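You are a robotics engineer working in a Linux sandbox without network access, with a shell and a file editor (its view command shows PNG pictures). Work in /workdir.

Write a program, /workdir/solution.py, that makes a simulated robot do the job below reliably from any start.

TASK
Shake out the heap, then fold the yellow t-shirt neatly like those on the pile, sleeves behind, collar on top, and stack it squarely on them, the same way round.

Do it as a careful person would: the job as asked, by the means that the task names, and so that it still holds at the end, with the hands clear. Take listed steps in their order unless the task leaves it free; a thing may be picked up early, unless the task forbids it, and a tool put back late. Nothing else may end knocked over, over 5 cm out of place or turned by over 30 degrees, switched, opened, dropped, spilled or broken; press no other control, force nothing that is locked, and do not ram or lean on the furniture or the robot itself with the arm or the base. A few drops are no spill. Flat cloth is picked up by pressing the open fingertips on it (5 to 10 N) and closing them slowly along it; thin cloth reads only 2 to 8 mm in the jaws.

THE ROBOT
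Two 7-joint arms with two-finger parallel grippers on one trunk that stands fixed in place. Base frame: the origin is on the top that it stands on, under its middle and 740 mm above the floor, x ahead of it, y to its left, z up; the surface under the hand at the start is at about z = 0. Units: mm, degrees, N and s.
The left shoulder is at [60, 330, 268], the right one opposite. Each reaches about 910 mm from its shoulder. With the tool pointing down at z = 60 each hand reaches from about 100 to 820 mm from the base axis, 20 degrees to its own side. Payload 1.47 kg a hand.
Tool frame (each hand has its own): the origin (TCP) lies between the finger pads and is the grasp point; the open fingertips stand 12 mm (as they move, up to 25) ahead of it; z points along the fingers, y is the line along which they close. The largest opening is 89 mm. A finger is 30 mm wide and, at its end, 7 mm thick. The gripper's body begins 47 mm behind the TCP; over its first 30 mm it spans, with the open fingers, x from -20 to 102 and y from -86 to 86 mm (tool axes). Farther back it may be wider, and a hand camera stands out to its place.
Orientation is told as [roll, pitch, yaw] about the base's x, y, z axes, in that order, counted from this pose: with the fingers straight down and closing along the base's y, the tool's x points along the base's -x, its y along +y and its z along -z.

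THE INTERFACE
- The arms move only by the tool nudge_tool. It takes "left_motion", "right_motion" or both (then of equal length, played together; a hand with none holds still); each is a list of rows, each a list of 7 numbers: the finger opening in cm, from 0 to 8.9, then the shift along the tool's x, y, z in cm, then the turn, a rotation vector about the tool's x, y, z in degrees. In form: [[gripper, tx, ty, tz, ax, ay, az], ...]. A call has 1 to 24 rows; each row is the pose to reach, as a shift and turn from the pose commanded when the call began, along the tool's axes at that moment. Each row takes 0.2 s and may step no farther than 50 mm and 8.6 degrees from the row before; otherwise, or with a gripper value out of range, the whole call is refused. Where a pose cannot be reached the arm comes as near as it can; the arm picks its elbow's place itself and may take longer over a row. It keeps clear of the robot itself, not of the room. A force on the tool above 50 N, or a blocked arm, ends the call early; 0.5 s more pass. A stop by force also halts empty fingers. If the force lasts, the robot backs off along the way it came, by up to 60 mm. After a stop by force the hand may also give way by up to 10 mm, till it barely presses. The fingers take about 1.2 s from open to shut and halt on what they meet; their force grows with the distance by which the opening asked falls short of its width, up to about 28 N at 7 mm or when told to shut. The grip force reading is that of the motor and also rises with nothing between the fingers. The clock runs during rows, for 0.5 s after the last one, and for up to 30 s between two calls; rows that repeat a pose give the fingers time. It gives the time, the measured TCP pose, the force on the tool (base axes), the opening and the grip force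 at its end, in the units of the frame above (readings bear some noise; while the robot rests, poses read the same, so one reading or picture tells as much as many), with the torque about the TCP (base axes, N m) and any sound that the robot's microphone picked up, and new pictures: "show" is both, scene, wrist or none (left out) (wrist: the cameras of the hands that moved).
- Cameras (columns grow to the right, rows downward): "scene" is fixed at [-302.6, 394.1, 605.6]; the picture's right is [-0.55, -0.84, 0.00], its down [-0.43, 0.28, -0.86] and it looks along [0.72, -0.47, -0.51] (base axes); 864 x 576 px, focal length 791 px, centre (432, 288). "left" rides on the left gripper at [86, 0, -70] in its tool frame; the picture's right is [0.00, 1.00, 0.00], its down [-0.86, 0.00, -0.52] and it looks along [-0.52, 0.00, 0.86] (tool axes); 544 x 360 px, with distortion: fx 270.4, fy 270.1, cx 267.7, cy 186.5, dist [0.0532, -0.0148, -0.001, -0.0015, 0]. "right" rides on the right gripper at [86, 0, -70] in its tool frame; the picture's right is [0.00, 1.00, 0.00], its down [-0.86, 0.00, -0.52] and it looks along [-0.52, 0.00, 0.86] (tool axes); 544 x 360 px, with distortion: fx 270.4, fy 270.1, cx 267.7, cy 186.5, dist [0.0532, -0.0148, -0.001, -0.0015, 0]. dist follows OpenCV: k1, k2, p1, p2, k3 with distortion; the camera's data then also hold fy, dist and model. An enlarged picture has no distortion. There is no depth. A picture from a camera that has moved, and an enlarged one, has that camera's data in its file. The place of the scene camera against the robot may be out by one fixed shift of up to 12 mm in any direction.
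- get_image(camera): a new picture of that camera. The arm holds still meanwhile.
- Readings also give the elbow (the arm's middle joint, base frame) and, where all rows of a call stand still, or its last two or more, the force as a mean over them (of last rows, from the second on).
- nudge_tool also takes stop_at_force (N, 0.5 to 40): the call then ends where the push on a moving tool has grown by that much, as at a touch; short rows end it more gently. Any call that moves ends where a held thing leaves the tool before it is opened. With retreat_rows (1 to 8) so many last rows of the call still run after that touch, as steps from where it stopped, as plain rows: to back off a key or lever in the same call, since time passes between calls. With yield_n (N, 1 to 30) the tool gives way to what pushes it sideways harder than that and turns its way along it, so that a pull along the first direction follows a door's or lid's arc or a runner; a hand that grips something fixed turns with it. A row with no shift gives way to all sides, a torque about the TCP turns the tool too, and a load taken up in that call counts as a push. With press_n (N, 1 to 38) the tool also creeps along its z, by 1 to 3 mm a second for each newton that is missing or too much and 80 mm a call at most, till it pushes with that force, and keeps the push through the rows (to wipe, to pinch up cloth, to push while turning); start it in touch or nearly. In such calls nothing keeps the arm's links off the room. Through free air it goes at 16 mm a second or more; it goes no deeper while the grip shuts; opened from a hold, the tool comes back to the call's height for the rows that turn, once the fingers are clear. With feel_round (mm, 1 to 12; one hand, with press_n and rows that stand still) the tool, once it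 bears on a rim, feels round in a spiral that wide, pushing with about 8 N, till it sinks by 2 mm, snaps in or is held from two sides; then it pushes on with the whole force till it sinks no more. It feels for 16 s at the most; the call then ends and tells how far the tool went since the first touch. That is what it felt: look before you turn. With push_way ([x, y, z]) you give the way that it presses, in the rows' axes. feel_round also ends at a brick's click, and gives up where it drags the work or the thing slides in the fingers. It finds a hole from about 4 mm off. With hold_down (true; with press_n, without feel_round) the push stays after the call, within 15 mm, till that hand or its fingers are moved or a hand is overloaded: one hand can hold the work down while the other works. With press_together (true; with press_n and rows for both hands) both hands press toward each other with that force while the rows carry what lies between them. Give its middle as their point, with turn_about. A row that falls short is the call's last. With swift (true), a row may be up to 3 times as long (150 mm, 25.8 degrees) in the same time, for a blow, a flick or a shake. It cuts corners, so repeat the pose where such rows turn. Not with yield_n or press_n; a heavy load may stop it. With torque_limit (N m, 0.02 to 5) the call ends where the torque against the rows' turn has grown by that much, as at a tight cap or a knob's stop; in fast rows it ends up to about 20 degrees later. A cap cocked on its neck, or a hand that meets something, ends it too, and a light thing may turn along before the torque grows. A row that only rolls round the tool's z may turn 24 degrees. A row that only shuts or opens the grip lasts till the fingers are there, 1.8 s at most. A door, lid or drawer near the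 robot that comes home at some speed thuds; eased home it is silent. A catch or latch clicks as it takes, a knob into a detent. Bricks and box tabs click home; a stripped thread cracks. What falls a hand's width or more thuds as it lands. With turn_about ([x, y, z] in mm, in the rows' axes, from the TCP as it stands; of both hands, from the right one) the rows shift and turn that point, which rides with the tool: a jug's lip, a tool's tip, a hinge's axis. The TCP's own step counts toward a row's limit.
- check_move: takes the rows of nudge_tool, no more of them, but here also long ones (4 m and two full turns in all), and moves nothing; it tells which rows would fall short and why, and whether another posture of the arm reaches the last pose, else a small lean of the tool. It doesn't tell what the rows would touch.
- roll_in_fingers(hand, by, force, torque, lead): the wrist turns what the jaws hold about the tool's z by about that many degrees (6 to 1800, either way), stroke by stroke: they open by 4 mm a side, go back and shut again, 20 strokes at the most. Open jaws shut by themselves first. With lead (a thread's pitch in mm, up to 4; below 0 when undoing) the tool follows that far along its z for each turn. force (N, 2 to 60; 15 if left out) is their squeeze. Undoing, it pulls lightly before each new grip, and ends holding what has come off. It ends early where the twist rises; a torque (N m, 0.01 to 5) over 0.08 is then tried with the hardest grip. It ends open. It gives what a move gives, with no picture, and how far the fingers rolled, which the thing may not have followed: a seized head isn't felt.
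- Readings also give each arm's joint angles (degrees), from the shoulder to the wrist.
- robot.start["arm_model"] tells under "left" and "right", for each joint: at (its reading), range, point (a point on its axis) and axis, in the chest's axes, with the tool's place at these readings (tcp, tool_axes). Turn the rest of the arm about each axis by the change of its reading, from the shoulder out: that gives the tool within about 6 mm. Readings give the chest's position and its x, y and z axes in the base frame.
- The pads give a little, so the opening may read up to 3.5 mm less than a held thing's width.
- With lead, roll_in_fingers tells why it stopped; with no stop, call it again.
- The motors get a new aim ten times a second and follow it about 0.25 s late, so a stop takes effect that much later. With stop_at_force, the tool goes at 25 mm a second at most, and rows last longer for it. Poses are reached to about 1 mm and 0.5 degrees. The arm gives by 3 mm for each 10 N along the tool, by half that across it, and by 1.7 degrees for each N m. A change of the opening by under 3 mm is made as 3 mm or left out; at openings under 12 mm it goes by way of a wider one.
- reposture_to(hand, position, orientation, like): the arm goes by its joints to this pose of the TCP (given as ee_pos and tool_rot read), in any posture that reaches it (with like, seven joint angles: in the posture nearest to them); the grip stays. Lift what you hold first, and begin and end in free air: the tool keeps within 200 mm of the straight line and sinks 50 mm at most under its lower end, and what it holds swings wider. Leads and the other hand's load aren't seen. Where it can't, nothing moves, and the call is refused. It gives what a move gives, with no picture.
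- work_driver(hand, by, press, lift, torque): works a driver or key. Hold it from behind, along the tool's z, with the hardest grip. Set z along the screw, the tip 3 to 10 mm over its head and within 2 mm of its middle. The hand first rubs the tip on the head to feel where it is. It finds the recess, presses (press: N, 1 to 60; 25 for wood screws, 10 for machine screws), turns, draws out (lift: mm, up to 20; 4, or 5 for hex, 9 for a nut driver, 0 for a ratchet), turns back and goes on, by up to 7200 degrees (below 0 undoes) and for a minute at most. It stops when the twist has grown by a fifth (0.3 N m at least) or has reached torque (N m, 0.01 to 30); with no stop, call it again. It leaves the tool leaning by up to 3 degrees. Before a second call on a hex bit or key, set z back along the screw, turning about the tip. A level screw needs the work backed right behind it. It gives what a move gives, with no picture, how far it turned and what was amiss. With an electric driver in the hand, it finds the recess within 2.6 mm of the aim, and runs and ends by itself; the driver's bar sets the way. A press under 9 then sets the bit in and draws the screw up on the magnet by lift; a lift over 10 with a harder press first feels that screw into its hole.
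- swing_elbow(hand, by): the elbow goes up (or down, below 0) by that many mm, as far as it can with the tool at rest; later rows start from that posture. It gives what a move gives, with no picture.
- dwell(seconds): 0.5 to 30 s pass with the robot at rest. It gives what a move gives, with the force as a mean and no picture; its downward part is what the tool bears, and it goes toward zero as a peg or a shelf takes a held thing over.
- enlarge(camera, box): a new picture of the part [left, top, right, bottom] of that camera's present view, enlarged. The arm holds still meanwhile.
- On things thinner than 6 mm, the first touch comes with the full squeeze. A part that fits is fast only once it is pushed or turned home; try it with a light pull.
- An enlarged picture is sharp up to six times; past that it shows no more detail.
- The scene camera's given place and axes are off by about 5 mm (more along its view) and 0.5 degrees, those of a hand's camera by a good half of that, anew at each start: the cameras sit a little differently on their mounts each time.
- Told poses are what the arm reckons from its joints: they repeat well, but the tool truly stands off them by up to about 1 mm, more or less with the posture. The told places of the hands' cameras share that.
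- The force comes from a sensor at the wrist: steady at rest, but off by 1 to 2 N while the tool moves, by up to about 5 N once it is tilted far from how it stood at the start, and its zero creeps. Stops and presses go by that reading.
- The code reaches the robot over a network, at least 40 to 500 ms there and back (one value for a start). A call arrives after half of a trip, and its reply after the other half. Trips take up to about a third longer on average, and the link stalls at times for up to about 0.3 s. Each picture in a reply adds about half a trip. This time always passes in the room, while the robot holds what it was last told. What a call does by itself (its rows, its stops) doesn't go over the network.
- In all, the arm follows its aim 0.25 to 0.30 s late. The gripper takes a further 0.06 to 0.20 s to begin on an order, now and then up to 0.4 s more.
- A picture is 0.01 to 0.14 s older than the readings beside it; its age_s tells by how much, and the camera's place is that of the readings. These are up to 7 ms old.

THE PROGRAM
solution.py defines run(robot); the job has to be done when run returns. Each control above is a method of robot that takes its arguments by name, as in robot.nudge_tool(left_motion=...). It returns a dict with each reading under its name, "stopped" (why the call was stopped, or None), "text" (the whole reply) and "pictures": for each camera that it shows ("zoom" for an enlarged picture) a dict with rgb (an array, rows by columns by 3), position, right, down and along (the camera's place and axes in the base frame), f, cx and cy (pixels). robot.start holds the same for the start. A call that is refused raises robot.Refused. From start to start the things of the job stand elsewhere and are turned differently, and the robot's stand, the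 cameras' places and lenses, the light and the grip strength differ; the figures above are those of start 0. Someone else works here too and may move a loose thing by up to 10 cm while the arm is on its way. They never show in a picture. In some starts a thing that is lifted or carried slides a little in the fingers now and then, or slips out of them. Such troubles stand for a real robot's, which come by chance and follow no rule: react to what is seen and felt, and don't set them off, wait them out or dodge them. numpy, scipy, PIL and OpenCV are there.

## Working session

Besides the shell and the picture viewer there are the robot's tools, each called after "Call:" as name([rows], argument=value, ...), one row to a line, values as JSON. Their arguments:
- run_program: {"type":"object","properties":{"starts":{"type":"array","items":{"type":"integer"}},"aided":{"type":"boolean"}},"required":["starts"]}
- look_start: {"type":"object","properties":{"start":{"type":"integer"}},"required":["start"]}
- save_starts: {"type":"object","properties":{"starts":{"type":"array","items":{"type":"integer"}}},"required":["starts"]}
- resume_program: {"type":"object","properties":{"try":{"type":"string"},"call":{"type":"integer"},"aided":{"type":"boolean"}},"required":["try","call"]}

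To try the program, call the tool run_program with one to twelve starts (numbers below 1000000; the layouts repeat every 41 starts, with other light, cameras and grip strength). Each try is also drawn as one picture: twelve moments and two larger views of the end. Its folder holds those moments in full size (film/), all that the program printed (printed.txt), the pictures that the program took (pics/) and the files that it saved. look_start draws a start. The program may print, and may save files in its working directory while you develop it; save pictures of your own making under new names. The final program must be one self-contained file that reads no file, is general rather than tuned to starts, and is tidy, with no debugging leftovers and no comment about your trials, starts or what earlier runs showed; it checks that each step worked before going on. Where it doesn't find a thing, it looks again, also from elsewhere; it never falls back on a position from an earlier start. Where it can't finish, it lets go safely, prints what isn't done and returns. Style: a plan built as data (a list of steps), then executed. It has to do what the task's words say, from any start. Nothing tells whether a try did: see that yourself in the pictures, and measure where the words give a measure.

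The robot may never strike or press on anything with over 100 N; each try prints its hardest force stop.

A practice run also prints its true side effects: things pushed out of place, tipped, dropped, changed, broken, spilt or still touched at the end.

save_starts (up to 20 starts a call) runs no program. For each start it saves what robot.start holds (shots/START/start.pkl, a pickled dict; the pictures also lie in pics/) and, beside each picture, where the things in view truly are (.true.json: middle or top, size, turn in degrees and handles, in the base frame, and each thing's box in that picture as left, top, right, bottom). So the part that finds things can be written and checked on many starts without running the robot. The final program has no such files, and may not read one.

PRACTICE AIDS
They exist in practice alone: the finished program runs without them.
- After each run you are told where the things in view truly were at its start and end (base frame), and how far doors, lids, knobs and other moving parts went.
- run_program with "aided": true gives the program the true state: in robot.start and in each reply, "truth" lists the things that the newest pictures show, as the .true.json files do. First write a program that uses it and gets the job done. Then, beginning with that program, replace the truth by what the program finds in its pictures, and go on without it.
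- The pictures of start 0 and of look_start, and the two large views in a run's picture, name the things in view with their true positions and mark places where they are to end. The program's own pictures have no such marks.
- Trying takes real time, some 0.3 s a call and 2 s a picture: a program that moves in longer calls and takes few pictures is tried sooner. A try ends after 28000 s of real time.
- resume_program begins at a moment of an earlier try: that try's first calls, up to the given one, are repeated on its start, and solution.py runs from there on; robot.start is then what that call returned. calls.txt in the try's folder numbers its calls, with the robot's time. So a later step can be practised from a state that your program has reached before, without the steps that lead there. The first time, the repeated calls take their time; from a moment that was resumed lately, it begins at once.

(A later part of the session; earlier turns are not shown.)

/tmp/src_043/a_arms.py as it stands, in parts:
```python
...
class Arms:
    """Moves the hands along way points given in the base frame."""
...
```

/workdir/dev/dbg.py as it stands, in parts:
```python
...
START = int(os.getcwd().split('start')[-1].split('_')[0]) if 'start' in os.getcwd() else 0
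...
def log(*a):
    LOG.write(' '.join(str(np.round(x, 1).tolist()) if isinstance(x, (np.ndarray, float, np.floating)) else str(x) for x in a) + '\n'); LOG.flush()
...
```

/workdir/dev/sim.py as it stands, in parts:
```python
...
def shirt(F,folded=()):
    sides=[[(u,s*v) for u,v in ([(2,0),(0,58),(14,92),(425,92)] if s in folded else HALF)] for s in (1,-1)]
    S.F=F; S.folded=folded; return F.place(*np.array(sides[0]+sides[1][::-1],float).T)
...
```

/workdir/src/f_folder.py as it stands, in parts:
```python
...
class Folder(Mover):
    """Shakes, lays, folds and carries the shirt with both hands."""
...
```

```bash
cd /workdir && cat src/a_arms.py src/b_vision.py src/c_shapes.py
```

```text
"""Shakes out a heaped t-shirt, folds it and stacks it on a pile of folded ones.

Lengths are in mm, angles in degrees and forces in N, all in the base frame.
"""
from collections import namedtuple
from contextlib import suppress
from functools import partial

import cv2
import numpy as np
from scipy import ndimage, optimize
from scipy.spatial.transform import Rotation

HANDS = ("left", "right")
SIDE = {"left": 1, "right": -1}
OTHER = {"left": "right", "right": "left"}
SHOULDER = {hand: np.array([60.0, 330.0 * SIDE[hand]]) for hand in HANDS}
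DOWN = np.diag([-1.0, 1.0, -1.0])
YAW_MIDDLE = 140
MAX_ROWS = 24
OPEN = 89
WORKPLACE_X = (-180, 630)


class Setback(Exception):
    """A step did not work; the shirt has to be looked at again."""


def heading(angle):
    return np.array([np.cos(np.radians(angle)), np.sin(np.radians(angle))])


def angle_of(vector):
    return np.degrees(np.arctan2(vector[1], vector[0]))


def unit(vector):
    return np.asarray(vector, float) / max(np.linalg.norm(vector), 1e-9)


def across(vector):
    return np.array([-vector[1], vector[0]])


def wrap(angle, middle=0.0, period=360):
    return (angle - middle + period / 2) % period - period / 2 + middle


def finger_reach(opening):
    """How far the fingertips stand ahead of the TCP at this opening."""
    return np.sqrt(55.0**2 - ((opening - 18) / 2) ** 2) - 30


class Pose(namedtuple("Pose", "x y z yaw lean_x lean_y grip")):
    """A hand's pose: the lean tips the wrist toward that horizontal direction."""

    @classmethod
    def at(cls, xy, z, yaw, lean=(0, 0), grip=0):
        return cls(xy[0], xy[1], z, yaw, lean[0], lean[1], grip)

    @property
    def xy(self):
        return np.array(self[:2])

    @property
    def place(self):
        return np.array(self[:3])

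    @property
    def lean(self):
        return np.array(self[4:6])

    @property
    def axes(self):
        tip = Rotation.from_rotvec([-self.lean_y, self.lean_x, 0], degrees=True)
        return (tip * Rotation.from_euler("z", self.yaw, degrees=True)).as_matrix() @ DOWN

    def but(self, xy=None, lean=None, **fields):
        if xy is not None:
            fields.update(x=xy[0], y=xy[1])
        if lean is not None:
            fields.update(lean_x=lean[0], lean_y=lean[1])
        return self._replace(**fields)

    def raised(self, by):
        return self._replace(z=self.z + by)


class Arm:
    """One arm's geometry, to foresee its postures and the room that it takes up."""

    HAND_BALLS = np.array([[86, 0, -70, 27], [60, 0, -105, 15], [0, 28, -75, 38], [0, -28, -75, 38], [0, 0, -130, 50],
                           [0, 0, -195, 52], [0, 0, -262, 55], [0, 0, -25, 20], [0, 0, -25, 20]], float)
    ARM_RADII = [62, 52, 52, 58, 96]
    RADII = np.r_[HAND_BALLS[:, 3], ARM_RADII]

    def __init__(self, model, chest):
        self.zero, self.limits = np.array(model["at"]), np.array(model["range"])
        self.points = np.array(model["point"]) + chest
        self.spins = np.array([unit(axis) for axis in model["axis"]])
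        self.skews = np.cross(np.eye(3), self.spins[:, None])
        self.tcp, self.tool = np.array(model["tcp"]) + chest, np.array(model["tool_axes"]).T

    def chain(self, joints):
        """The tool's place and axes, and each joint's point and axis."""
        turn, shift, points, spins = np.eye(3), np.zeros(3), [], []
        for angle, point, spin, skew in zip(np.radians(joints - self.zero), self.points, self.spins, self.skews):
            points.append(turn @ point + shift)
            spins.append(turn @ spin)
            turn = turn @ (np.eye(3) + np.sin(angle) * skew + (1 - np.cos(angle)) * skew @ skew)
            shift = points[-1] - turn @ point
        return turn @ self.tcp + shift, turn @ self.tool, np.array(points), np.array(spins)

    def step(self, joints, goal_place, goal_axes, elbow_lift=0.0):
        """The least change of the joints toward a tool pose, with a swing that raises the elbow."""
        place, axes, points, spins = self.chain(joints)
        error = np.r_[(goal_place - place) / 1000, np.cross(axes.T, goal_axes.T).sum(0) / 2]
        rates = np.hstack([np.cross(spins, place - points) / 1000, spins]).T
        swing = elbow_lift * np.r_[np.cross(spins[:3], points[3] - points[:3])[:, 2] / 1000, np.zeros(4)]
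        change = swing + rates.T @ np.linalg.solve(rates @ rates.T + 1e-5 * np.eye(6), error - rates @ swing)
        return joints + np.degrees(change), points, spins

    def elbow_raised(self, joints):
        place, axes = self.chain(joints)[:2]
        for _ in range(40):
            joints = self.step(joints, place, axes, 2.0)[0]
        return joints

    def solve(self, joints, pose, elbow_lift=0.0):
        """The joints that reach a pose, starting from a rough guess."""
        for _ in range(30):
            change = self.step(joints, pose.place, pose.axes, elbow_lift)[0] - joints
            joints = joints + change * min(1, 15 / max(np.abs(change).max(), 1e-9))
        return joints

    def balls(self, joints, grip):
        """The middles of the balls that cover the hand, the forearm and the elbow."""
        place, axes, points, spins = self.chain(joints)
        hand = self.HAND_BALLS[:, :3].copy()
        hand[-2:, 1] = grip / 2 + 22, -grip / 2 - 22
        wrist, elbow = points[4], points[3]
        forearm = spins[4] * np.sign(spins[4] @ (elbow - wrist))
        return np.vstack([place + hand @ axes.T, wrist + np.outer([0, 90, 180, 270], forearm), elbow])

    def follow(self, joints, track):
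        """The joints at a track's end, the balls that cover the arm along it, and its least distance from a stop."""
        balls, slack = [], np.inf
        for pose in track:
            goal = pose.axes
            joints = self.step(self.step(joints, pose.place, goal)[0], pose.place, goal)[0]
            slack = min(slack, (joints - self.limits[:, 0]).min(), (self.limits[:, 1] - joints).min())
            balls.append(self.balls(joints, pose.grip))
        return joints, np.array(balls), slack


def fixed_balls():
    """The camera pole with its bracket, and the arms' feet and shoulders, as (x, y, z, radius)."""
    pole = [[0, 0, 20, 52], [35, 0, 65, 35]] + [[-0.25 * z, 0, 70 + z, 30] for z in range(0, 700, 50)]
    feet = [[*SHOULDER[hand], z, radius] for hand in HANDS for z, radius in ((30, 64), (110, 58), (190, 60), (268, 85))]
    return np.array(pole + feet, float)


def room_left(balls):
    """The least gap between the arms, and from them to the trunk, the table and the bounds of the workplace."""
    fixed, radii = fixed_balls(), Arm.RADII
    left, right = balls["left"], balls["right"]
    gaps = [(np.linalg.norm(left[:, :, None] - right[:, None], axis=3) - radii[:, None] - radii).min()]
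    for arm in (left, right):
        hand = arm[:, :len(Arm.HAND_BALLS)]
        gaps += [(np.linalg.norm(hand[:, :, None] - fixed[:, :3], axis=3) - Arm.HAND_BALLS[:, 3:] - fixed[:, 3]).min(),
                 (arm[..., 0] - radii).min() - WORKPLACE_X[0], WORKPLACE_X[1] - (arm[..., 0] + radii).max(),
                 (hand[:, 0, 2] - radii[0]).min()]
    return min(gaps)


class Arms:
    """Moves the hands along way points given in the base frame."""

    def __init__(self, robot):
        self.robot = robot
        self.reply = robot.start
        self.arm = {hand: Arm(robot.start["arm_model"][hand], robot.start["chest position"]) for hand in HANDS}
        self.pose = {}
        for hand in HANDS:
            width = self.width(hand)
            self.read_pose(hand, YAW_MIDDLE * SIDE[hand], min(width, OPEN) if width > 20 else 0)

    def width(self, hand):
        return self.reply[hand + "_width"]

    def read_pose(self, hand, yaw_near, grip):
        """Takes the commanded pose from the readings, allowing for the arm's give."""
        axes = Rotation.from_euler("xyz", self.reply[hand + "_tool_rot"], degrees=True).as_matrix() @ DOWN
        place = np.array(self.reply[hand + "_ee_pos"], float)
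        force = np.array(self.reply[hand + "_force"], float)
        if np.linalg.norm(force) > 4:
            place -= 0.15 * (force + axes[:, 2] * (force @ axes[:, 2]))
        lean = -unit(axes[:2, 2]) * np.degrees(np.arccos(np.clip(-axes[2, 2], -1, 1)))
        spin = Pose(0, 0, 0, 0, *lean, 0).axes @ DOWN
        yaw = angle_of((spin.T @ axes @ DOWN)[:2, 0])
        self.pose[hand] = Pose(*place, wrap(yaw, yaw_near), *lean, grip)

    def joints(self, hand):
        return np.array(self.reply[hand + "_joint angles"], float)

    def rows(self, hand, poses):
        start, rows, last = self.pose[hand], [], np.zeros(3)
        back = start.axes.T
        for pose in poses:
            turn = Rotation.from_matrix(back @ pose.axes).as_rotvec(degrees=True)
            last = min(turn, turn - 360 * unit(turn), key=lambda option: np.linalg.norm(option - last))
            rows.append([float(pose.grip) / 10, *(back @ (pose.place - start.place) / 10).tolist(), *last.tolist()])
        return rows

    def divide(self, ways, step, turn, starts=None):
        """Cuts the hands' way points into rows that they pass together."""
        tracks = {hand: [(starts or self.pose)[hand]] for hand in ways}
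        for goals in zip(*ways.values()):
            legs = [(np.array(tracks[hand][-1]), np.array(goal)) for hand, goal in zip(ways, goals)]
            count = max(max(np.linalg.norm((b - a)[:3]) / step, np.linalg.norm((b - a)[3:6]) / turn) for a, b in legs)
            count = max(1, int(np.ceil(count)))
            for hand, (a, b) in zip(ways, legs):
                tracks[hand] += [Pose(*(a + (b - a) * k / count)[:6], b[6]) for k in range(1, count + 1)]
        return {hand: track[1:] for hand, track in tracks.items()}

    def room(self, *stages, postures=None):
        """The least gap on these ways, with the elbows raised between stages; a joint near its stop counts as one.

        A hand with a posture, (pose, joints), starts from there.
        """
        poses, joints, gaps = dict(self.pose), {hand: self.joints(hand) for hand in HANDS}, []
        for hand, posture in (postures or {}).items():
            poses[hand], joints[hand] = posture
        for number, ways in enumerate(stages):
            tracks, balls = self.divide(ways, 45, 14, poses), {}
            for hand in HANDS:
                if number and hand in ways:
                    joints[hand] = self.arm[hand].elbow_raised(joints[hand])
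                track = tracks.get(hand, [poses[hand]])
                joints[hand], balls[hand], slack = self.arm[hand].follow(joints[hand], track)
                poses[hand] = track[-1]
                gaps += [12 + 2 * slack] if hand in ways else []
            gaps.append(room_left(balls))
        return min(gaps)

    def raise_elbow(self, hand):
        arm, joints = self.arm[hand], self.joints(hand)
        if np.linalg.norm(arm.chain(arm.elbow_raised(joints))[2][3] - arm.chain(joints)[2][3]) > 25:
            self.reply = self.robot.swing_elbow(hand=hand, by=200)
            self.read_pose(hand, self.pose[hand].yaw, self.pose[hand].grip)

    def reachable(self, ways):
        tracks = self.divide(ways, 1e4, 60)
        motion = {hand + "_motion": self.rows(hand, track) for hand, track in tracks.items()}
        try:
            return "fall short" not in self.robot.check_move(**motion)["text"]
        except self.robot.Refused:
            return False

    def play(self, tracks, **options):
        motion = {hand + "_motion": self.rows(hand, track) for hand, track in tracks.items()}
        self.reply = self.robot.nudge_tool(**motion, **options)
        for hand, track in tracks.items():
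            self.read_pose(hand, track[-1].yaw, track[-1].grip)

    def move(self, ways, step=45, turn=7.5, show="none", **options):
        """Follows the way points; raises Setback if the hands do not get there."""
        tracks = self.divide(ways, step, turn)
        count = len(next(iter(tracks.values())))
        for part in np.array_split(np.arange(count), -(-count // MAX_ROWS)):
            piece = {hand: track[part[0]:part[-1] + 1] for hand, track in tracks.items()}
            shown = show if part[-1] == count - 1 else "none"
            self.play(piece, show=shown, **options)
            if "left the tool" in (self.reply["stopped"] or "") and all(track[-1].grip for track in piece.values()):
                self.play(self.divide({hand: track[-1:] for hand, track in piece.items()}, step, turn), show=shown, **options)
            if self.reply["stopped"]:
                raise Setback(self.reply["stopped"])
            for hand, track in piece.items():
                if np.linalg.norm(self.pose[hand].place - track[-1].place) > 10:
                    raise Setback(f"the {hand} hand did not reach its place")


def project(picture, points):
    """Picture columns and rows of base-frame points; -1 behind the camera."""
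    rays = points - np.asarray(picture["position"])
    depth = rays @ np.asarray(picture["along"])
    ahead = depth > 1
    depth = np.where(ahead, depth, 1)
    x, y = rays @ np.asarray(picture["right"]) / depth, rays @ np.asarray(picture["down"]) / depth
    if picture.get("dist") is not None:
        k1, k2, p1, p2, k3 = picture["dist"]
        r = np.minimum(x * x + y * y, 2.5)
        gain = 1 + k1 * r + k2 * r**2 + k3 * r**3
        x, y = x * gain + 2 * p1 * x * y + p2 * (r + 2 * x * x), y * gain + p1 * (r + 2 * y * y) + 2 * p2 * x * y
    columns = picture["f"] * x + picture["cx"]
    rows = picture.get("fy", picture["f"]) * y + picture["cy"]
    return np.where(ahead, columns, -1).astype(np.float32), np.where(ahead, rows, -1).astype(np.float32)


class Grid:
    """A level window seen from above: rows run against x, columns against y."""

    def __init__(self, x_range, y_range, cell):
        self.corner, self.cell = np.array([x_range[1], y_range[1]], float), cell
        self.x, self.y = np.meshgrid(np.arange(x_range[1], x_range[0], -cell),
                                     np.arange(y_range[1], y_range[0], -cell), indexing="ij")

    def points(self, z):
        return np.dstack([self.x, self.y, np.full(self.x.shape, z)])

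    def places(self, mask):
        return np.column_stack([self.x[mask], self.y[mask]])

    def sample(self, layer, places):
        index = (self.corner - np.asarray(places, float)) / self.cell
        return ndimage.map_coordinates(layer, np.moveaxis(np.atleast_2d(index), -1, 0), output=float, order=1,
                                       mode="nearest")

    def fill(self, outline):
        mask = np.zeros(self.x.shape, np.uint8)
        index = (self.corner - outline)[:, ::-1] / self.cell
        return cv2.fillPoly(mask, [np.round(index * 8).astype(np.int32)], 1, shift=3) > 0


class Photo:
    """A hand camera's picture, with how yellow each pixel is against the wooden top."""

    YELLOW_OVER_WOOD = 0.43
    FINGER_ROW = 205

    def __init__(self, picture):
        self.picture = picture
        rgb = cv2.GaussianBlur(np.asarray(picture["rgb"], np.float32), (0, 0), 0.8) + 2
        self.light = np.log(rgb[..., 0] + rgb[..., 1])
        self.green = np.log(rgb[..., 1] / rgb[..., 0])
        tint = self.green + np.log(rgb[..., 1] / rgb[..., 2])
        rows, columns = np.indices(tint.shape)
        height, width = tint.shape
        inside = (np.minimum(rows, height - 1 - rows) > 1) & (np.minimum(columns, width - 1 - columns) > 1)
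        self.trust = (inside * np.exp(-np.hypot(columns - width / 2, rows - height / 2) / 50)).astype(np.float32)
        bench = Grid((110, 330), picture["position"][1] + np.array([-330, 330]), 8).points(0)
        clear = self.pick(self.trust * (rows < self.FINGER_ROW), bench) > 0
        tints, greens, lights = (self.pick(layer, bench)[clear] for layer in (tint, self.green, self.light))
        wood = np.abs(tints - np.percentile(tints, 15)) < 0.15
        self.yellow = (tint - np.median(tints[wood])) / self.YELLOW_OVER_WOOD
        self.green -= np.median(greens[wood])
        dark = (self.light < np.median(lights[wood]) - 0.8) & (self.yellow < 0.5)
        fingers = ndimage.binary_opening((rows > self.FINGER_ROW) & (dark | (self.yellow < -0.4)), iterations=2)
        fingers = ndimage.binary_propagation(fingers & (rows > height - 8), mask=fingers)
        self.trust[ndimage.distance_transform_edt(~fingers) < 9] = 0

    def pick(self, layer, points):
        return cv2.remap(layer, *project(self.picture, points), cv2.INTER_LINEAR)


class TopView:
    """Photos laid together on a level plane."""

    def __init__(self, photos, grid, z=3):
        self.photos, self.grid, self.z = photos, grid, z
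        points = grid.points(z)
        self.trust = np.array([photo.pick(photo.trust, points) for photo in photos])
        self.seen = self.trust.max(0) > 0
        self.yellow = self.blend([photo.pick(photo.yellow, points) for photo in photos])
        self.green = self.blend([photo.pick(photo.green, points) for photo in photos])
        self.lights = [photo.pick(photo.light, points) for photo in photos]
        self.cloth = ndimage.binary_opening(self.seen & (self.yellow > 0.55), iterations=2)

    def blend(self, layers):
        return (np.array(layers) * self.trust).sum(0) / np.maximum(self.trust.sum(0), 1e-12)

    def patches(self, least_area=6000):
        """The separate pieces of cloth in view, the largest first."""
        labels, count = ndimage.label(self.cloth)
        areas = ndimage.sum(self.cloth, labels, range(1, count + 1)) * self.grid.cell**2
        return [ndimage.binary_fill_holes(labels == k + 1) for k in np.argsort(-areas) if areas[k] > least_area]

    def creases(self):
        """Thin dark lines, such as seams and edges, as a share of the brightness."""
        fine, wide = 1.5 / self.grid.cell, 6 / self.grid.cell
        return self.blend([cv2.GaussianBlur(light, (0, 0), wide) - cv2.GaussianBlur(light, (0, 0), fine)
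                           for light in self.lights])


class Frame:
    """Places on a garment: u from its collar toward its hem, v to the left of that."""

    def __init__(self, collar, angle):
        self.collar, self.angle = np.asarray(collar, float), angle
        self.along = heading(angle)
        self.side = across(self.along)

    def place(self, u, v=0.0):
        return self.collar + np.multiply.outer(u, self.along) + np.multiply.outer(v, self.side)

    def local(self, places):
        offset = np.asarray(places) - self.collar
        return offset @ self.along, offset @ self.side


class Patch:
    """One piece of cloth in a top view."""

    def __init__(self, view, mask):
        self.view, self.grid, self.mask = view, view.grid, mask
        self.places = self.grid.places(mask)
        self.rim = self.grid.places(mask & ~ndimage.binary_erosion(mask))
        self.middle = self.places.mean(0)
        self.area = len(self.places) * self.grid.cell**2
        inner, outer = ndimage.distance_transform_edt(mask), ndimage.distance_transform_edt(~mask)
        self.depth_map = np.where(mask, inner - 0.5, 0.5 - outer) * self.grid.cell

    def depth(self, places):
        """How far inside the cloth these places are; below zero outside."""
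        return self.grid.sample(self.depth_map, places)

    def tip(self, direction, near=None):
        """The part of the rim, or of the rim near a place, that lies farthest in that direction."""
        reach = self.rim @ unit(direction)
        if near is not None:
            reach = reach - 3 * np.maximum(np.linalg.norm(self.rim - near, axis=1) - 60, 0)
        return self.rim[reach > reach.max() - 3].mean(0)

    def far_ends(self):
        """The two tips that lie farthest apart."""
        ways = [heading(angle) for angle in range(0, 180, 2)]
        way = max(ways, key=lambda way: np.ptp(self.rim @ way))
        return self.tip(way), self.tip(-way)

    def inward(self, tip, by):
        """A place on the cloth that far in from a tip."""
        near = self.places[np.linalg.norm(self.places - tip, axis=1) < 2 * by]
        return tip - by * unit(tip - near.mean(0))

    def edge(self, start, way):
        """Where a line from a place on the cloth last leaves it."""
        line = start + np.outer(np.arange(0, 320.0), way)
        on_cloth = np.flatnonzero(self.depth(line) > 0)
        return line[on_cloth[-1]] if len(on_cloth) else line[0]


SHIRT_LENGTH, SHIRT_HALF_WIDTH, COLLAR_HALF_WIDTH = 427, 161, 58
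SHOULDER_POINT, ARMPIT = (36, 143), 185
PACKET_LENGTH, PACKET_HALF_WIDTH = 222, 89


def shirt_edges(folded_sides=()):
    """Points along the neck, shoulders, sides and hem of the shirt, as (u, v), with these sides folded in."""
    neck = [((3, 0), (-2, 35), 2), ((SHIRT_LENGTH, 60), (SHIRT_LENGTH, 10), 3)]
    open_side = [((0, COLLAR_HALF_WIDTH), SHOULDER_POINT, 7), ((SHIRT_LENGTH, 126), (SHIRT_LENGTH, 80), 3),
                 ((ARMPIT + 45, SHIRT_HALF_WIDTH), (SHIRT_LENGTH - 30, SHIRT_HALF_WIDTH), 10)]
    folded_side = [((0, COLLAR_HALF_WIDTH), (8, 75), 2), ((45, PACKET_HALF_WIDTH), (SHIRT_LENGTH - 30, PACKET_HALF_WIDTH), 14)]
    return np.vstack([np.linspace(*line) * [1, side] for side in (1, -1)
                      for line in neck + (folded_side if side in folded_sides else open_side)])


def fit_outline(patch, folded_sides, angles):
    """The frame in which the shirt's edges best follow the patch's rim, and by how much they miss it."""
    edges = shirt_edges(folded_sides)

    def misses(values):
        return patch.depth(Frame(values[:2], values[2]).place(*edges.T))

    def guess(angle):
        return [*(patch.middle - Frame((0, 0), angle).place(210, -35 * sum(folded_sides))), angle]

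    fits = [optimize.least_squares(misses, guess(angle), loss="soft_l1", f_scale=4, diff_step=1e-3,
                                   x_scale=[1, 1, 0.3], max_nfev=30) for angle in angles]
    best = min(fits, key=lambda fit: fit.cost)
    return Frame(best.x[:2], best.x[2]), np.abs(best.fun)


def centred_on_collar(patch, frame):
    """The frame, swung about the hem toward the line about which the neck's outline is symmetric."""
    neck = np.array([frame.local(patch.edge(frame.place(100, v), -frame.along))[0] for v in range(-90, 91)])
    spans = np.arange(0, 71, 5)
    middle = min(range(-18, 19), key=lambda v: np.std(neck[90 + v + spans] - neck[90 + v - spans]))
    collar = frame.place(0, 0.8 * middle)
    return Frame(collar, angle_of(frame.place(SHIRT_LENGTH) - collar))


def front_neckline(patch, frame):
    """How dark the strongest line is that runs where the low neckline of the front would."""
    lines, v = patch.view.creases(), np.linspace(-40, 40, 33)
    return max(np.median(patch.grid.sample(lines, frame.place(u - 0.014 * v**2, v + shift)))
               for u in range(58, 84, 2) for shift in range(-10, 11, 2))


def hem_corners(patch, toward):
    """The two corners of the end of the cloth that lies in that direction, by the hand on their side."""
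    return {hand: patch.tip(toward + [0, 0.8 * SIDE[hand]]) for hand in HANDS}
```

```bash
cd /workdir && ls dev && cat dev/build.sh dev/dbg.py dev/dbg2.py dev/aid1.py dev/v2.py dev/skew.py dev/ends.py
```

```text
aid1.py
base0.py
build.sh
calib.py
calib2.py
calib3.py
chroma.py
dbg.py
dbg2.py
e1.py
e2.py
e3.py
e4.py
e5.py
e6.py
e7.py
e_pinch.py
edit.py
ends.py
faces.py
faces2.py
fake.py
faults.py
hem1.py
hem2.py
hem3.py
hemview.py
kin.py
lane.py
looks.py
off.py
only_pile.py
ortho.py
p1.py
pilecases.sh
pilelog.sh
pv.py
rgbview.py
roomview.py
seq.py
sheet.py
sim.py
simall.sh
skew.py
stage.py
stagemap.py
strips.py
sv.py
t1.py
t2.py
t3.py
t4.py
top.py
trial.py
v1.py
v2.py
why.py
cd /workdir; cat src/[a-y]_*.py dev/dbg.py dev/dbg2.py dev/aid1.py "$@" > solution.py; python -c "import ast;ast.parse(open('solution.py').read())"; rm -rf /tmp/ticket_*; date


import os, time, json
START = int(os.getcwd().split('start')[-1].split('_')[0]) if 'start' in os.getcwd() else 0
LOG = open('log.txt', 'a'); T0 = time.time()
def log(*a):
    LOG.write(' '.join(str(np.round(x, 1).tolist()) if isinstance(x, (np.ndarray, float, np.floating)) else str(x) for x in a) + '\n'); LOG.flush()
class Spy:
    def __init__(s, r):
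        import pickle
        if 'arm_model' not in r.start: r.start['arm_model'] = pickle.load(open(f'/workdir/shots/{START}/start.pkl', 'rb'))['arm_model']
        s.r = r; s.start = r.start; s.Refused = r.Refused; s.n = 0; s.truth = {t['name']: t for t in r.start.get('truth') or []}
    def __getattr__(s, name):
        def call(**k):
            s.n += 1
            try: d = getattr(s.r, name)(**k)
            except s.r.Refused as e:
                log(f'#{s.n} {name} REFUSED', e); raise
            for t in d.get('truth') or []: s.truth[t['name']] = t
            if name == 'check_move' and 'every' in d['text']: pass
            elif name == 'check_move': log(f'#{s.n} check', d['text'][:260].replace('\n', ';'))
            elif 'left_ee_pos' in d:
                hs = [h for h in HANDS if h + '_motion' in k or k.get('hand') == h]
                log(f"#{s.n} [{time.time()-T0:.0f}s t={d['time']}] {name[:5]}", {a: (np.round(b).astype(int).tolist() if a == 'like' else b) for a, b in k.items() if 'motion' not in a and b != 'none' and a not in ('position', 'orientation', 'hand')} or '', 'STOP ' + d['stopped'] if d['stopped'] else '',
                    *[f"| {h[0]} {np.round(d[h+'_ee_pos']).astype(int).tolist()} {np.round(d[h+'_tool_rot']).astype(int).tolist()} F{d[h+'_force']} w{d[h+'_width']} e{d[h+'_elbow'][0]:.0f} j{','.join(str(round(x)) for x in d[h+'_joint angles'])}" for h in hs])
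                hp = [l for l in d['text'].split('\n') if 'hardest' in l]
                if hp and hp != getattr(s, 'hp', None): s.hp = hp; log('    HARDEST', hp)
                if 'short' in d['text']: log('    SHORT', d['text'].split('time:')[0][:300])
                if 'sound' in d['text'] or 'heard' in d['text']: log('    SOUND', [l for l in d['text'].split('\n') if 'sound' in l or 'heard' in l])
            return d
        return call
    def shirt(s):
        t = s.truth.get('yellow t-shirt')
        if t: log('    truth', t['own_corners'], 'box', t['corners'], 'neck', t['neck'], 'open', t['lies_open'], 'top', t['top_z'])
        return t
    def face_down(s):
        c = np.array(s.truth['yellow t-shirt']['own_corners'])[:, :2]
        return (c[:, 0] * np.roll(c[:, 1], -1) - c[:, 1] * np.roll(c[:, 0], -1)).sum() < 0
_room = Arms.room
def room(s, *ways, **k):
    r = _room(s, *ways, **k)
    if k and r < 18: log('    room', round(r), why(s, *ways, **k))
    s.tried = getattr(s, 'tried', []) + [(r, ways)]; s.rooms = getattr(s, 'rooms', []) + [round(r)]; return r
Arms.room = room
_roomiest = Hands.roomiest
def roomiest(s, *a):
    s.rooms = []; s.tried = []; t = time.process_time(); r = _roomiest(s, *a)
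    if len(s.rooms) > 1 or r is None or s.rooms[0] < 25: log('    rooms', s.rooms, f'{time.process_time()-t:.1f}s')
    if s.rooms and max(s.rooms) < 12: log('    why', why(s, *max(s.tried, key=lambda p: p[0])[1]))
    return r
Hands.roomiest = roomiest
def why(H, *stages, postures={}):
    poses = dict(H.pose); Q = {h: H.joints(h) for h in HANDS}; out = []
    for h, p in postures.items(): poses[h], Q[h] = p
    for sn, ways in enumerate(stages):
        tracks = H.divide(ways, 45, 14, poses); n = len(next(iter(tracks.values()))); B = {}
        for h in HANDS:
            q = Q[h]; bs = []; worst = (999,); T = tracks.get(h, [poses[h]] * n); qs = []
            if sn and h in ways: q = H.arm[h].elbow_raised(q)
            for i, p in enumerate(T):
                q, b, sl = H.arm[h].follow(q, [p]); bs.append(b[0]); qs.append(np.round(q).astype(int).tolist())
                if sl < worst[0]: worst = (round(sl), i, qs[-1], np.round(p).astype(int).tolist())
            B[h] = np.array(bs); Q[h] = q; poses[h] = T[-1]
            if worst[0] < 3: out.append((sn, h, 'joint', worst))
            r = Arm.RADII; fx = fixed_balls(); k = len(Arm.HAND_BALLS)
            for name, g in (('fixed', np.linalg.norm(B[h][:, :k, None] - fx[:, :3], axis=3) - r[:k, None] - fx[:, 3]), ('rear', B[h][..., 0] - r - WORKPLACE_X[0]), ('front', WORKPLACE_X[1] - B[h][..., 0] - r), ('table', B[h][:, :1, 2] - r[0])):
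                if g.min() < 15:
                    i = np.unravel_index(g.argmin(), g.shape); out.append((sn, h, name, round(g.min()), [int(x) for x in i], np.round(T[i[0]]).astype(int).tolist(), qs[i[0]]))
        g = np.linalg.norm(B['left'][:, :, None] - B['right'][:, None], axis=3) - r[:, None] - r
        if g.min() < 15:
            i = np.unravel_index(g.argmin(), g.shape); out.append((sn, 'arms', round(g.min()), [int(x) for x in i], [np.round(t[i[0]]).astype(int).tolist() for t in tracks.values()]))
    return out

def ticket(name):
    for k in range(1000):
        try: os.mkdir(f'/tmp/ticket_{name}_{k}'); return k
        except FileExistsError: pass

_swing_room = Hands.swing_room
def swing_room(s, h, q):
    r = _swing_room(s, h, q)
    if r < 18: log('    swing room', round(r), np.round(s.joints(h)).tolist(), np.round(q).tolist())
    return r
Hands.swing_room = swing_room

def piles(H):
    ts = sorted((t for t in H.reply.get('truth') or [] if t['name'].startswith('folded')), key=lambda t: -t['centre'][2])
    if ts: log('    piles', [(t['centre'], wrap(t['yaw'] - 90)) for t in ts])
    H.robot.shirt()
def traced(cls, name, after=None):
    f = getattr(cls, name) if cls else globals()[name]
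    def g(*a, **k):
        r = f(*a, **k); after(r, *a, **k); return r
    setattr(cls, name, g) if cls else globals().__setitem__(name, g)
traced(Job, 'look', lambda r, j, *a: (j.hands.robot.shirt(), log('LOOK', j.shirt.middle, round(j.shirt.area))))
traced(Job, 'look_at_pile', lambda b, j, *a: (piles(j.hands), log('PILE', j.pile.middle, wrap(j.pile.angle))))
traced(Job, 'find_pile', lambda b, j, *a: (piles(j.hands), j.pile and log('PILE', j.pile.middle, wrap(j.pile.angle), 'lane', j.lane)))
traced(Job, 'look_at_stack', lambda b, j, *a: (piles(j.hands), log('STACK', j.stack.block.middle, wrap(j.stack.block.angle), *j.stack.block[2:], 'over', *j.stack[2:])))
traced(Job, 'is_packet', lambda b, j: log('PACKET', b, j.packet.length, j.packet.width, 100 * j.shirt.area / j.packet.length / j.packet.width))
traced(None, 'steps_left', lambda r, j, f, s: log('LEFT', s, [x.name for x in r][:3], len(r)))
traced(None, 'fit_outline', lambda r, p, *a: log('FIT', a[0] if a else '', r[0].collar, r[0].angle, 'miss', r[1].mean(), r[1].max()))
traced(None, 'block_around', lambda b, p, *a: log('BLOCK', *b))
traced(None, 'collar_lines', lambda c, *a: log('COLLAR', np.array(c, float) * 100))
traced(None, 'hem_corners', lambda c, *a: log('HEM', c['left'], c['right'], np.linalg.norm(c['left'] - c['right'])))
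traced(Mover, 'stroke', lambda r, s, h, face, path, low: log('PUSH', face, path[0].middle, wrap(path[0].angle), '->', path[-1].middle, wrap(path[-1].angle), 'r', min(np.linalg.norm(p.behind(face) - SHOULDER[h]) for p in path)))
_attempt = attempt
def attempt(job, step):
    log('=====', step.name); ok = _attempt(job, step); log('CHECK', step.name, 'ok' if ok else 'FAILED'); return ok
_print = print
def print(*a): log('PRINT', *a); _print(*a)
_run = run
def run(robot):
    try: _run(Spy(robot))
    except Exception:
        import traceback; log(traceback.format_exc()); raise
    log('END')

_neck = front_neckline
def front_neckline(p, f):
    r = _neck(p, f); log('NECK', r * 1000); return r
_front = Job.shows_front
def shows_front(j):
    r = _front(j); R = j.hands.robot
    log('FACE', ('up' if r else 'down') if not R.truth else 'down' if R.face_down() else 'up', j.frame.collar, j.frame.angle, 'seen', r)
    return r
Job.shows_front = shows_front
MOST_SETBACKS = 3
_carry = Folder.carry
def carry(s, patch, packet, pile, top):
    global LOW
    var = ticket('A' if pile.along[0] < 0 else 'B') % 2
    LOW = [14, 22][var]; log('VARIANT', LOW); _carry(s, patch, packet, pile, top)
Folder.carry = carry
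_lay = Folder.shake_and_lay
def lay(s, *a):
    s.rooms = []; _lay(s, *a); log('LAYROOMS', s.rooms[:-3])
Folder.shake_and_lay = lay
traced(None, 'centred_on_collar', lambda r, p, f: log('CENTRED', f.local(r.collar)[1]))
import sys,re; sys.path.insert(0,'/workdir/dev')
from stage import *
ims=[]
for r in sys.argv[1:]:
    L=looks(r); P=[x for x in L if 'stack' in x[0]]
    if not P: continue
    step=''; T={}; piles=None; W=[]
    for l in open(r+'/log.txt'):
        if l.startswith('====='): step=l[6:].strip()
        if l.startswith('FIT (1, -1)'): fit=l
        if 'press_n' in l and step=='fold it in half': W=re.findall(r' w([\d.]+)',l)
        if l.startswith('    piles'): piles=eval(l[10:].replace('np.float64',''))
        if l.startswith('    truth'):
            m=re.match(r'    truth (.*) box (.*) neck (.*) open (\S+) top (\S+)',l); T[step]=[np.array(eval(m[k])) for k in (1,2,3)]+[piles]
    im,v=picture(P[-1][1],(60,380,-150,150),1.0,22); patch=Patch(v,v.patches(12000)[0]); b=block_around(patch,0); fr=Frame(b.middle,b.angle)
    st=np.linspace(-65,65,14)
    sides=[np.degrees(np.polyfit(st,[fr.local(patch.edge(fr.place(u),s*fr.side))[1] for u in st],1)[0])+b.angle for s in (1,-1)]
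    fold=-np.degrees(np.polyfit(st,[fr.local(patch.edge(fr.place(0,u),fr.along))[0] for u in st],1)[0])+b.angle
    n0=T['fold the other side in'][2]; own,box,n1,_=T['fold it in half']
    f=box[np.argsort(-box[:,0])[:2]].mean(0); axis=wrap(angle_of(f-n1))
    own,box,n2,piles=T['stack the shirt']; c,a=piles[0]; pf=Frame(c[:2],a); u,w=pf.local(box[:,:2]); k=np.argsort(-u)[:2]; k=k[np.argsort(w[k])]
    nu,nv=pf.local(n2[:2]); sg=1 if abs(a)<90 else -1
    print(r[5:].ljust(12),'fit %5.1f'%wrap(float(fit.split(']')[1].split()[0]),0,180),'neck',n0[:2],'->',n1[:2],'w',W,'| block %5.1f sides %5.1f %5.1f fold %5.1f axis %5.1f len %3.0f | pile: fold %5.1f axis %5.1f  u %4.0f..%4.0f'%(b.angle,*sides,fold,axis,b.length,-sg*np.degrees((u[k[1]]-u[k[0]])/(w[k[1]]-w[k[0]])),sg*np.degrees((w[k].mean()-nv)/(u[k].mean()-nu)),nu,u[k].mean()))
    im=np.clip((im.astype(float)-40)*1.6,0,255).astype('u1'); label(im,r[5:]); ims.append(im)
tile(ims,6,'/workdir/pics/a.jpg')
# ends.py runs... : the packet's true corners in the frame of the pile's top shirt (u from its collar edge -114.5 .. fold +114.5)
import sys,re,numpy as np
for r in sys.argv[1:]:
    piles=None; step=''; out=[]
    for l in open(r+'/log.txt'):
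        if l.startswith('====='): step=l[6:].strip()
        if l.startswith('BLOCK') and step=='fold it in half': pk=l.strip()[6:]
        if l.startswith('    piles'): piles=eval(l[10:].replace('np.float64',''))
        if l.startswith('    truth') and piles and ('stack' in step or 'back' in step):
            m=re.match(r'    truth (.*) box (.*) neck (.*) open (\S+) top (\S+)',l); own,box,neck=[np.array(eval(m[k])) for k in (1,2,3)]
            if float(m[5])<55: continue
            c,a=piles[0]; a=np.radians(a); R=np.array([[np.cos(a),np.sin(a)],[-np.sin(a),np.cos(a)]]); loc=lambda p:(p[...,:2]-c[:2])@R.T
            b=loc(box); b=b[np.lexsort((b[:,1],b[:,0]>0))]; n=loc(neck)
            low='' if len(piles)<2 else f' low {np.round(loc(np.array(piles[1][0]))).astype(int).tolist()} {piles[1][1]-piles[0][1]:.0f}'
            out.append(f"   {step[:5]:5} collar end {np.round(b[:2]).astype(int).tolist()} fold end {np.round(b[2:]).astype(int).tolist()} neck {np.round(n).astype(int).tolist()} z{neck[2]:.0f} top {m[5]}{low}")
    print(r[5:],'packet',locals().get('pk')); print('\n'.join(out[:1]+out[-1:]))
```

```bash
cd /workdir && cat > dev/v3.py <<'EOF'
MOST_SETBACKS = 3
COLLAR_OVER = START not in (84, 48, 65, 53)
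log('VARIANT', COLLAR_OVER)
_carry, _move = Folder.carry, Arms.move
def carry(s, *a):
    s.watch = True
    try: _carry(s, *a)
    finally: s.watch = False
def move(s, ways, *a, **k):
    if getattr(s, 'watch', 0) and not s.pose['left'].grip: k['show'] = 'both'
    _move(s, ways, *a, **k)
    if k.get('show') == 'both': log('    WATCH'); s.robot.shirt()
Folder.carry, Arms.move = carry, move
EOF
bash dev/build.sh dev/v3.py
```

```text
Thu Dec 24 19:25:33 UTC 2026
```

Call:
run_program(starts=[84,48,65,53,125,42,47,55,56,60,61,62], aided=true)

```text
start 84: the program ran to its end; ended at 420 s after 161 calls; force stops 0; side effects: none; picture: runs/044_start84/film.png
truly, at the start (base frame, mm): yellow t-shirt middle [209.0, 48.0, 32.0], its own corners (two of the hem, then the upper outer ends) [[213.0, -31.0, 1.0], [204.0, 41.0, 1.0], [307.0, 98.0, 1.0], [132.0, -7.0, 1.0]], the middle of its top edge [231.0, 132.0, 5.0], 21% lying open; folded yellow t-shirt middle [351.0, 521.0, 31.0], turned -123.0 degrees; folded yellow t-shirt middle [359.0, 523.0, 10.0], turned -126.0 degrees
truly, at the end (base frame, mm): yellow t-shirt middle [344.0, 537.0, 54.0], its own corners (two of the hem, then the upper outer ends) [[426.0, 555.0, 50.0], [360.0, 455.0, 53.0], [350.0, 478.0, 50.0], [391.0, 547.0, 53.0]], the middle of its top edge [460.0, 480.0, 30.0], 31% lying open; folded yellow t-shirt middle [347.0, 525.0, 31.0], turned -123.0 degrees

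start 48: the program ran to its end; ended at 476 s after 178 calls; force stops 0; side effects: none; picture: runs/044_start48/film.png
truly, at the start (base frame, mm): yellow t-shirt middle [209.0, 48.0, 32.0], its own corners (two of the hem, then the upper outer ends) [[213.0, -31.0, 1.0], [204.0, 41.0, 1.0], [307.0, 97.0, 1.0], [132.0, -7.0, 1.0]], the middle of its top edge [231.0, 132.0, 5.0], 21% lying open; folded yellow t-shirt middle [279.0, 479.0, 31.0], turned -108.0 degrees; folded yellow t-shirt middle [289.0, 481.0, 10.0], turned -111.0 degrees
truly, at the end (base frame, mm): yellow t-shirt middle [256.0, 492.0, 57.0], its own corners (two of the hem, then the upper outer ends) [[335.0, 514.0, 51.0], [307.0, 410.0, 46.0], [274.0, 446.0, 61.0], [298.0, 537.0, 65.0]], the middle of its top edge [376.0, 456.0, 43.0], 30% lying open; folded yellow t-shirt middle [277.0, 474.0, 31.0], turned -108.0 degrees

start 65: the program ran to its end; ended at 367 s after 151 calls; force stops 0; side effects: none; picture: runs/044_start65/film.png
truly, at the start (base frame, mm): yellow t-shirt middle [209.0, 48.0, 32.0], its own corners (two of the hem, then the upper outer ends) [[213.0, -31.0, 1.0], [204.0, 41.0, 1.0], [307.0, 98.0, 1.0], [132.0, -7.0, 1.0]], the middle of its top edge [231.0, 132.0, 5.0], 21% lying open; folded yellow t-shirt middle [302.0, 549.0, 31.0], turned -76.0 degrees; folded yellow t-shirt middle [312.0, 561.0, 10.0], turned -79.0 degrees
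truly, at the end (base frame, mm): yellow t-shirt middle [277.0, 537.0, 56.0], its own corners (two of the hem, then the upper outer ends) [[335.0, 619.0, 45.0], [367.0, 496.0, 45.0], [305.0, 501.0, 61.0], [275.0, 595.0, 53.0]], the middle of its top edge [402.0, 560.0, 43.0], 29% lying open; folded yellow t-shirt middle [302.0, 548.0, 31.0], turned -73.0 degrees; folded yellow t-shirt middle [311.0, 552.0, 10.0], turned -74.0 degrees

start 53: the program ran to its end; ended at 327 s after 139 calls; force stops 0; side effects: none; picture: runs/044_start53/film.png
truly, at the start (base frame, mm): yellow t-shirt middle [227.0, 42.0, 32.0], its own corners (two of the hem, then the upper outer ends) [[223.0, 121.0, 1.0], [232.0, 49.0, 1.0], [129.0, -7.0, 1.0], [304.0, 97.0, 1.0]], the middle of its top edge [205.0, -42.0, 5.0], 20% lying open; folded yellow t-shirt middle [386.0, 494.0, 31.0], turned -123.0 degrees; folded yellow t-shirt middle [394.0, 496.0, 10.0], turned -125.0 degrees
truly, at the end (base frame, mm): yellow t-shirt middle [380.0, 498.0, 55.0], its own corners (two of the hem, then the upper outer ends) [[474.0, 511.0, 46.0], [393.0, 413.0, 57.0], [418.0, 445.0, 63.0], [397.0, 502.0, 60.0]], the middle of its top edge [494.0, 436.0, 31.0], 33% lying open; folded yellow t-shirt middle [388.0, 494.0, 31.0], turned -119.0 degrees; folded yellow t-shirt middle [394.0, 492.0, 10.0], turned -120.0 degrees

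start 125: the program ran to its end; ended at 363 s after 158 calls; force stops 0; side effects: none; picture: runs/044_start125/film.png
truly, at the start (base frame, mm): yellow t-shirt middle [209.0, 48.0, 32.0], its own corners (two of the hem, then the upper outer ends) [[213.0, -31.0, 1.0], [204.0, 41.0, 1.0], [307.0, 97.0, 1.0], [132.0, -7.0, 1.0]], the middle of its top edge [231.0, 132.0, 5.0], 21% lying open; folded yellow t-shirt middle [351.0, 521.0, 31.0], turned -123.0 degrees; folded yellow t-shirt middle [359.0, 523.0, 10.0], turned -126.0 degrees
truly, at the end (base frame, mm): yellow t-shirt middle [362.0, 520.0, 54.0], its own corners (two of the hem, then the upper outer ends) [[425.0, 521.0, 49.0], [382.0, 464.0, 55.0], [382.0, 472.0, 54.0], [407.0, 517.0, 56.0]], the middle of its top edge [476.0, 457.0, 42.0], 32% lying open

start 42: the program ran to its end; ended at 389 s after 175 calls; force stops 0; side effects: none; picture: runs/044_start42/film.png
truly, at the start (base frame, mm): yellow t-shirt middle [209.0, 48.0, 32.0], its own corners (two of the hem, then the upper outer ends) [[213.0, -31.0, 1.0], [204.0, 41.0, 1.0], [307.0, 97.0, 1.0], [132.0, -7.0, 1.0]], the middle of its top edge [231.0, 132.0, 5.0], 21% lying open; folded yellow t-shirt middle [318.0, 484.0, 31.0], turned -64.0 degrees; folded yellow t-shirt middle [325.0, 489.0, 10.0], turned -66.0 degrees
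truly, at the end (base frame, mm): yellow t-shirt middle [465.0, -9.0, 16.0], its own corners (two of the hem, then the upper outer ends) [[529.0, 16.0, 9.0], [534.0, -44.0, 13.0], [515.0, -41.0, 13.0], [504.0, 27.0, 17.0]], the middle of its top edge [500.0, -7.0, 39.0], 24% lying open
stack the shirt: the left hand did not reach its place
stack the shirt: the left hand did not reach its place
shake out the heap: out of reach
Not done: shake out the heap
Not done: spread the shirt
Not done: turn it face down
Not done: fold one side in
Not done: fold the other side in
Not done: fold it in half
Not done: push the pile near
Not done: stack the shirt

start 47: the program ran to its end; ended at 293 s after 126 calls; force stops 0; side effects: none; picture: runs/044_start47/film.png
truly, at the start (base frame, mm): yellow t-shirt middle [227.0, 42.0, 32.0], its own corners (two of the hem, then the upper outer ends) [[223.0, 121.0, 1.0], [232.0, 49.0, 1.0], [129.0, -7.0, 1.0], [304.0, 97.0, 1.0]], the middle of its top edge [205.0, -42.0, 5.0], 20% lying open; folded yellow t-shirt middle [288.0, 511.0, 31.0], turned -63.0 degrees
truly, at the end (base frame, mm): yellow t-shirt middle [182.0, -3.0, 11.0], its own corners (two of the hem, then the upper outer ends) [[354.0, 163.0, 7.0], [77.0, 168.0, 2.0], [84.0, -176.0, 19.0], [169.0, 0.0, 1.0]], the middle of its top edge [172.0, -179.0, 17.0], 48% lying open
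fold it in half: out of reach
fold it in half: out of reach
spread the shirt: it has not come out right
Not done: shake out the heap
Not done: spread the shirt
Not done: turn it face down
Not done: fold one side in
Not done: fold the other side in
Not done: fold it in half
Not done: push the pile near
Not done: stack the shirt

start 55: the program ran to its end; ended at 368 s after 176 calls; force stops 0; side effects: none; picture: runs/044_start55/film.png
truly, at the start (base frame, mm): yellow t-shirt middle [209.0, 48.0, 32.0], its own corners (two of the hem, then the upper outer ends) [[213.0, -31.0, 1.0], [204.0, 41.0, 1.0], [307.0, 98.0, 1.0], [132.0, -7.0, 1.0]], the middle of its top edge [231.0, 132.0, 5.0], 21% lying open; folded yellow t-shirt middle [298.0, 502.0, 31.0], turned -90.0 degrees; folded yellow t-shirt middle [308.0, 505.0, 10.0], turned -92.0 degrees
truly, at the end (base frame, mm): yellow t-shirt middle [469.0, -3.0, 15.0], its own corners (two of the hem, then the upper outer ends) [[521.0, 22.0, 9.0], [520.0, -42.0, 8.0], [529.0, -22.0, 14.0], [538.0, 35.0, 2.0]], the middle of its top edge [492.0, -3.0, 30.0], 25% lying open
stack the shirt: the left hand did not reach its place
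stack the shirt: the left hand did not reach its place
shake out the heap: out of reach
Not done: shake out the heap
Not done: spread the shirt
Not done: turn it face down
Not done: fold one side in
Not done: fold the other side in
Not done: fold it in half
Not done: push the pile near
Not done: stack the shirt

start 56: the program ran to its end; ended at 296 s after 129 calls; force stops 0; side effects: none; picture: runs/044_start56/film.png
truly, at the start (base frame, mm): yellow t-shirt middle [209.0, 48.0, 32.0], its own corners (two of the hem, then the upper outer ends) [[213.0, -31.0, 1.0], [204.0, 41.0, 1.0], [307.0, 98.0, 1.0], [132.0, -7.0, 1.0]], the middle of its top edge [231.0, 132.0, 5.0], 21% lying open; folded yellow t-shirt middle [366.0, 510.0, 31.0], turned -111.0 degrees; folded yellow t-shirt middle [375.0, 514.0, 10.0], turned -113.0 degrees
truly, at the end (base frame, mm): yellow t-shirt middle [415.0, -16.0, 9.0], its own corners (two of the hem, then the upper outer ends) [[502.0, 212.0, 4.0], [293.0, 134.0, 2.0], [394.0, -203.0, 11.0], [257.0, -21.0, 6.0]], the middle of its top edge [430.0, -206.0, 16.0], 48% lying open
fold it in half: out of reach
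fold it in half: out of reach
shake out the heap: it has not come out right
Not done: shake out the heap
Not done: spread the shirt
Not done: turn it face down
Not done: fold one side in
Not done: fold the other side in
Not done: fold it in half
Not done: push the pile near
Not done: stack the shirt

start 60: the program ran to its end; ended at 281 s after 117 calls; force stops 0; side effects: none; picture: runs/044_start60/film.png
truly, at the start (base frame, mm): yellow t-shirt middle [227.0, 42.0, 32.0], its own corners (two of the hem, then the upper outer ends) [[223.0, 121.0, 1.0], [232.0, 49.0, 1.0], [129.0, -7.0, 1.0], [304.0, 97.0, 1.0]], the middle of its top edge [205.0, -42.0, 5.0], 20% lying open; folded yellow t-shirt middle [361.0, 521.0, 31.0], turned -86.0 degrees; folded yellow t-shirt middle [373.0, 528.0, 10.0], turned -89.0 degrees
truly, at the end (base frame, mm): yellow t-shirt middle [426.0, 15.0, 9.0], its own corners (two of the hem, then the upper outer ends) [[293.0, -120.0, 2.0], [509.0, -202.0, 10.0], [267.0, 28.0, 6.0], [467.0, 99.0, 21.0]], the middle of its top edge [439.0, 213.0, 15.0], 49% lying open
fold it in half: out of reach
fold it in half: out of reach
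shake out the heap: it has not come out right
Not done: shake out the heap
Not done: spread the shirt
Not done: turn it face down
Not done: fold one side in
Not done: fold the other side in
Not done: fold it in half
Not done: push the pile near
Not done: stack the shirt

start 61: the program ran to its end; ended at 249 s after 125 calls; force stops 0; side effects: none; picture: runs/044_start61/film.png
truly, at the start (base frame, mm): yellow t-shirt middle [227.0, 42.0, 32.0], its own corners (two of the hem, then the upper outer ends) [[223.0, 121.0, 1.0], [232.0, 49.0, 1.0], [129.0, -7.0, 1.0], [304.0, 97.0, 1.0]], the middle of its top edge [205.0, -42.0, 5.0], 20% lying open; folded yellow t-shirt middle [368.0, 482.0, 31.0], turned -85.0 degrees; folded yellow t-shirt middle [380.0, 490.0, 10.0], turned -87.0 degrees
truly, at the end (base frame, mm): yellow t-shirt middle [423.0, -13.0, 9.0], its own corners (two of the hem, then the upper outer ends) [[515.0, 209.0, 2.0], [299.0, 137.0, 3.0], [415.0, -183.0, 14.0], [264.0, -15.0, 7.0]], the middle of its top edge [437.0, -203.0, 12.0], 49% lying open
fold it in half: out of reach
fold it in half: out of reach
shake out the heap: it has not come out right
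Not done: shake out the heap
Not done: spread the shirt
Not done: turn it face down
Not done: fold one side in
Not done: fold the other side in
Not done: fold it in half
Not done: push the pile near
Not done: stack the shirt

start 62: the program ran to its end; ended at 402 s after 194 calls; force stops 0; side effects: none; picture: runs/044_start62/film.png
truly, at the start (base frame, mm): yellow t-shirt middle [209.0, 48.0, 32.0], its own corners (two of the hem, then the upper outer ends) [[213.0, -31.0, 1.0], [204.0, 41.0, 1.0], [307.0, 97.0, 1.0], [132.0, -7.0, 1.0]], the middle of its top edge [231.0, 132.0, 5.0], 21% lying open; folded yellow t-shirt middle [290.0, 501.0, 31.0], turned -117.0 degrees; folded yellow t-shirt middle [298.0, 505.0, 10.0], turned -120.0 degrees
truly, at the end (base frame, mm): yellow t-shirt middle [471.0, -8.0, 16.0], its own corners (two of the hem, then the upper outer ends) [[527.0, 20.0, 8.0], [529.0, -48.0, 7.0], [539.0, -45.0, 4.0], [515.0, 9.0, 14.0]], the middle of its top edge [497.0, -12.0, 34.0], 25% lying open
stack the shirt: the left hand did not reach its place
stack the shirt: the left hand did not reach its place
shake out the heap: out of reach
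Not done: shake out the heap
Not done: spread the shirt
Not done: turn it face down
Not done: fold one side in
Not done: fold the other side in
Not done: fold it in half
Not done: push the pile near
Not done: stack the shirt
```

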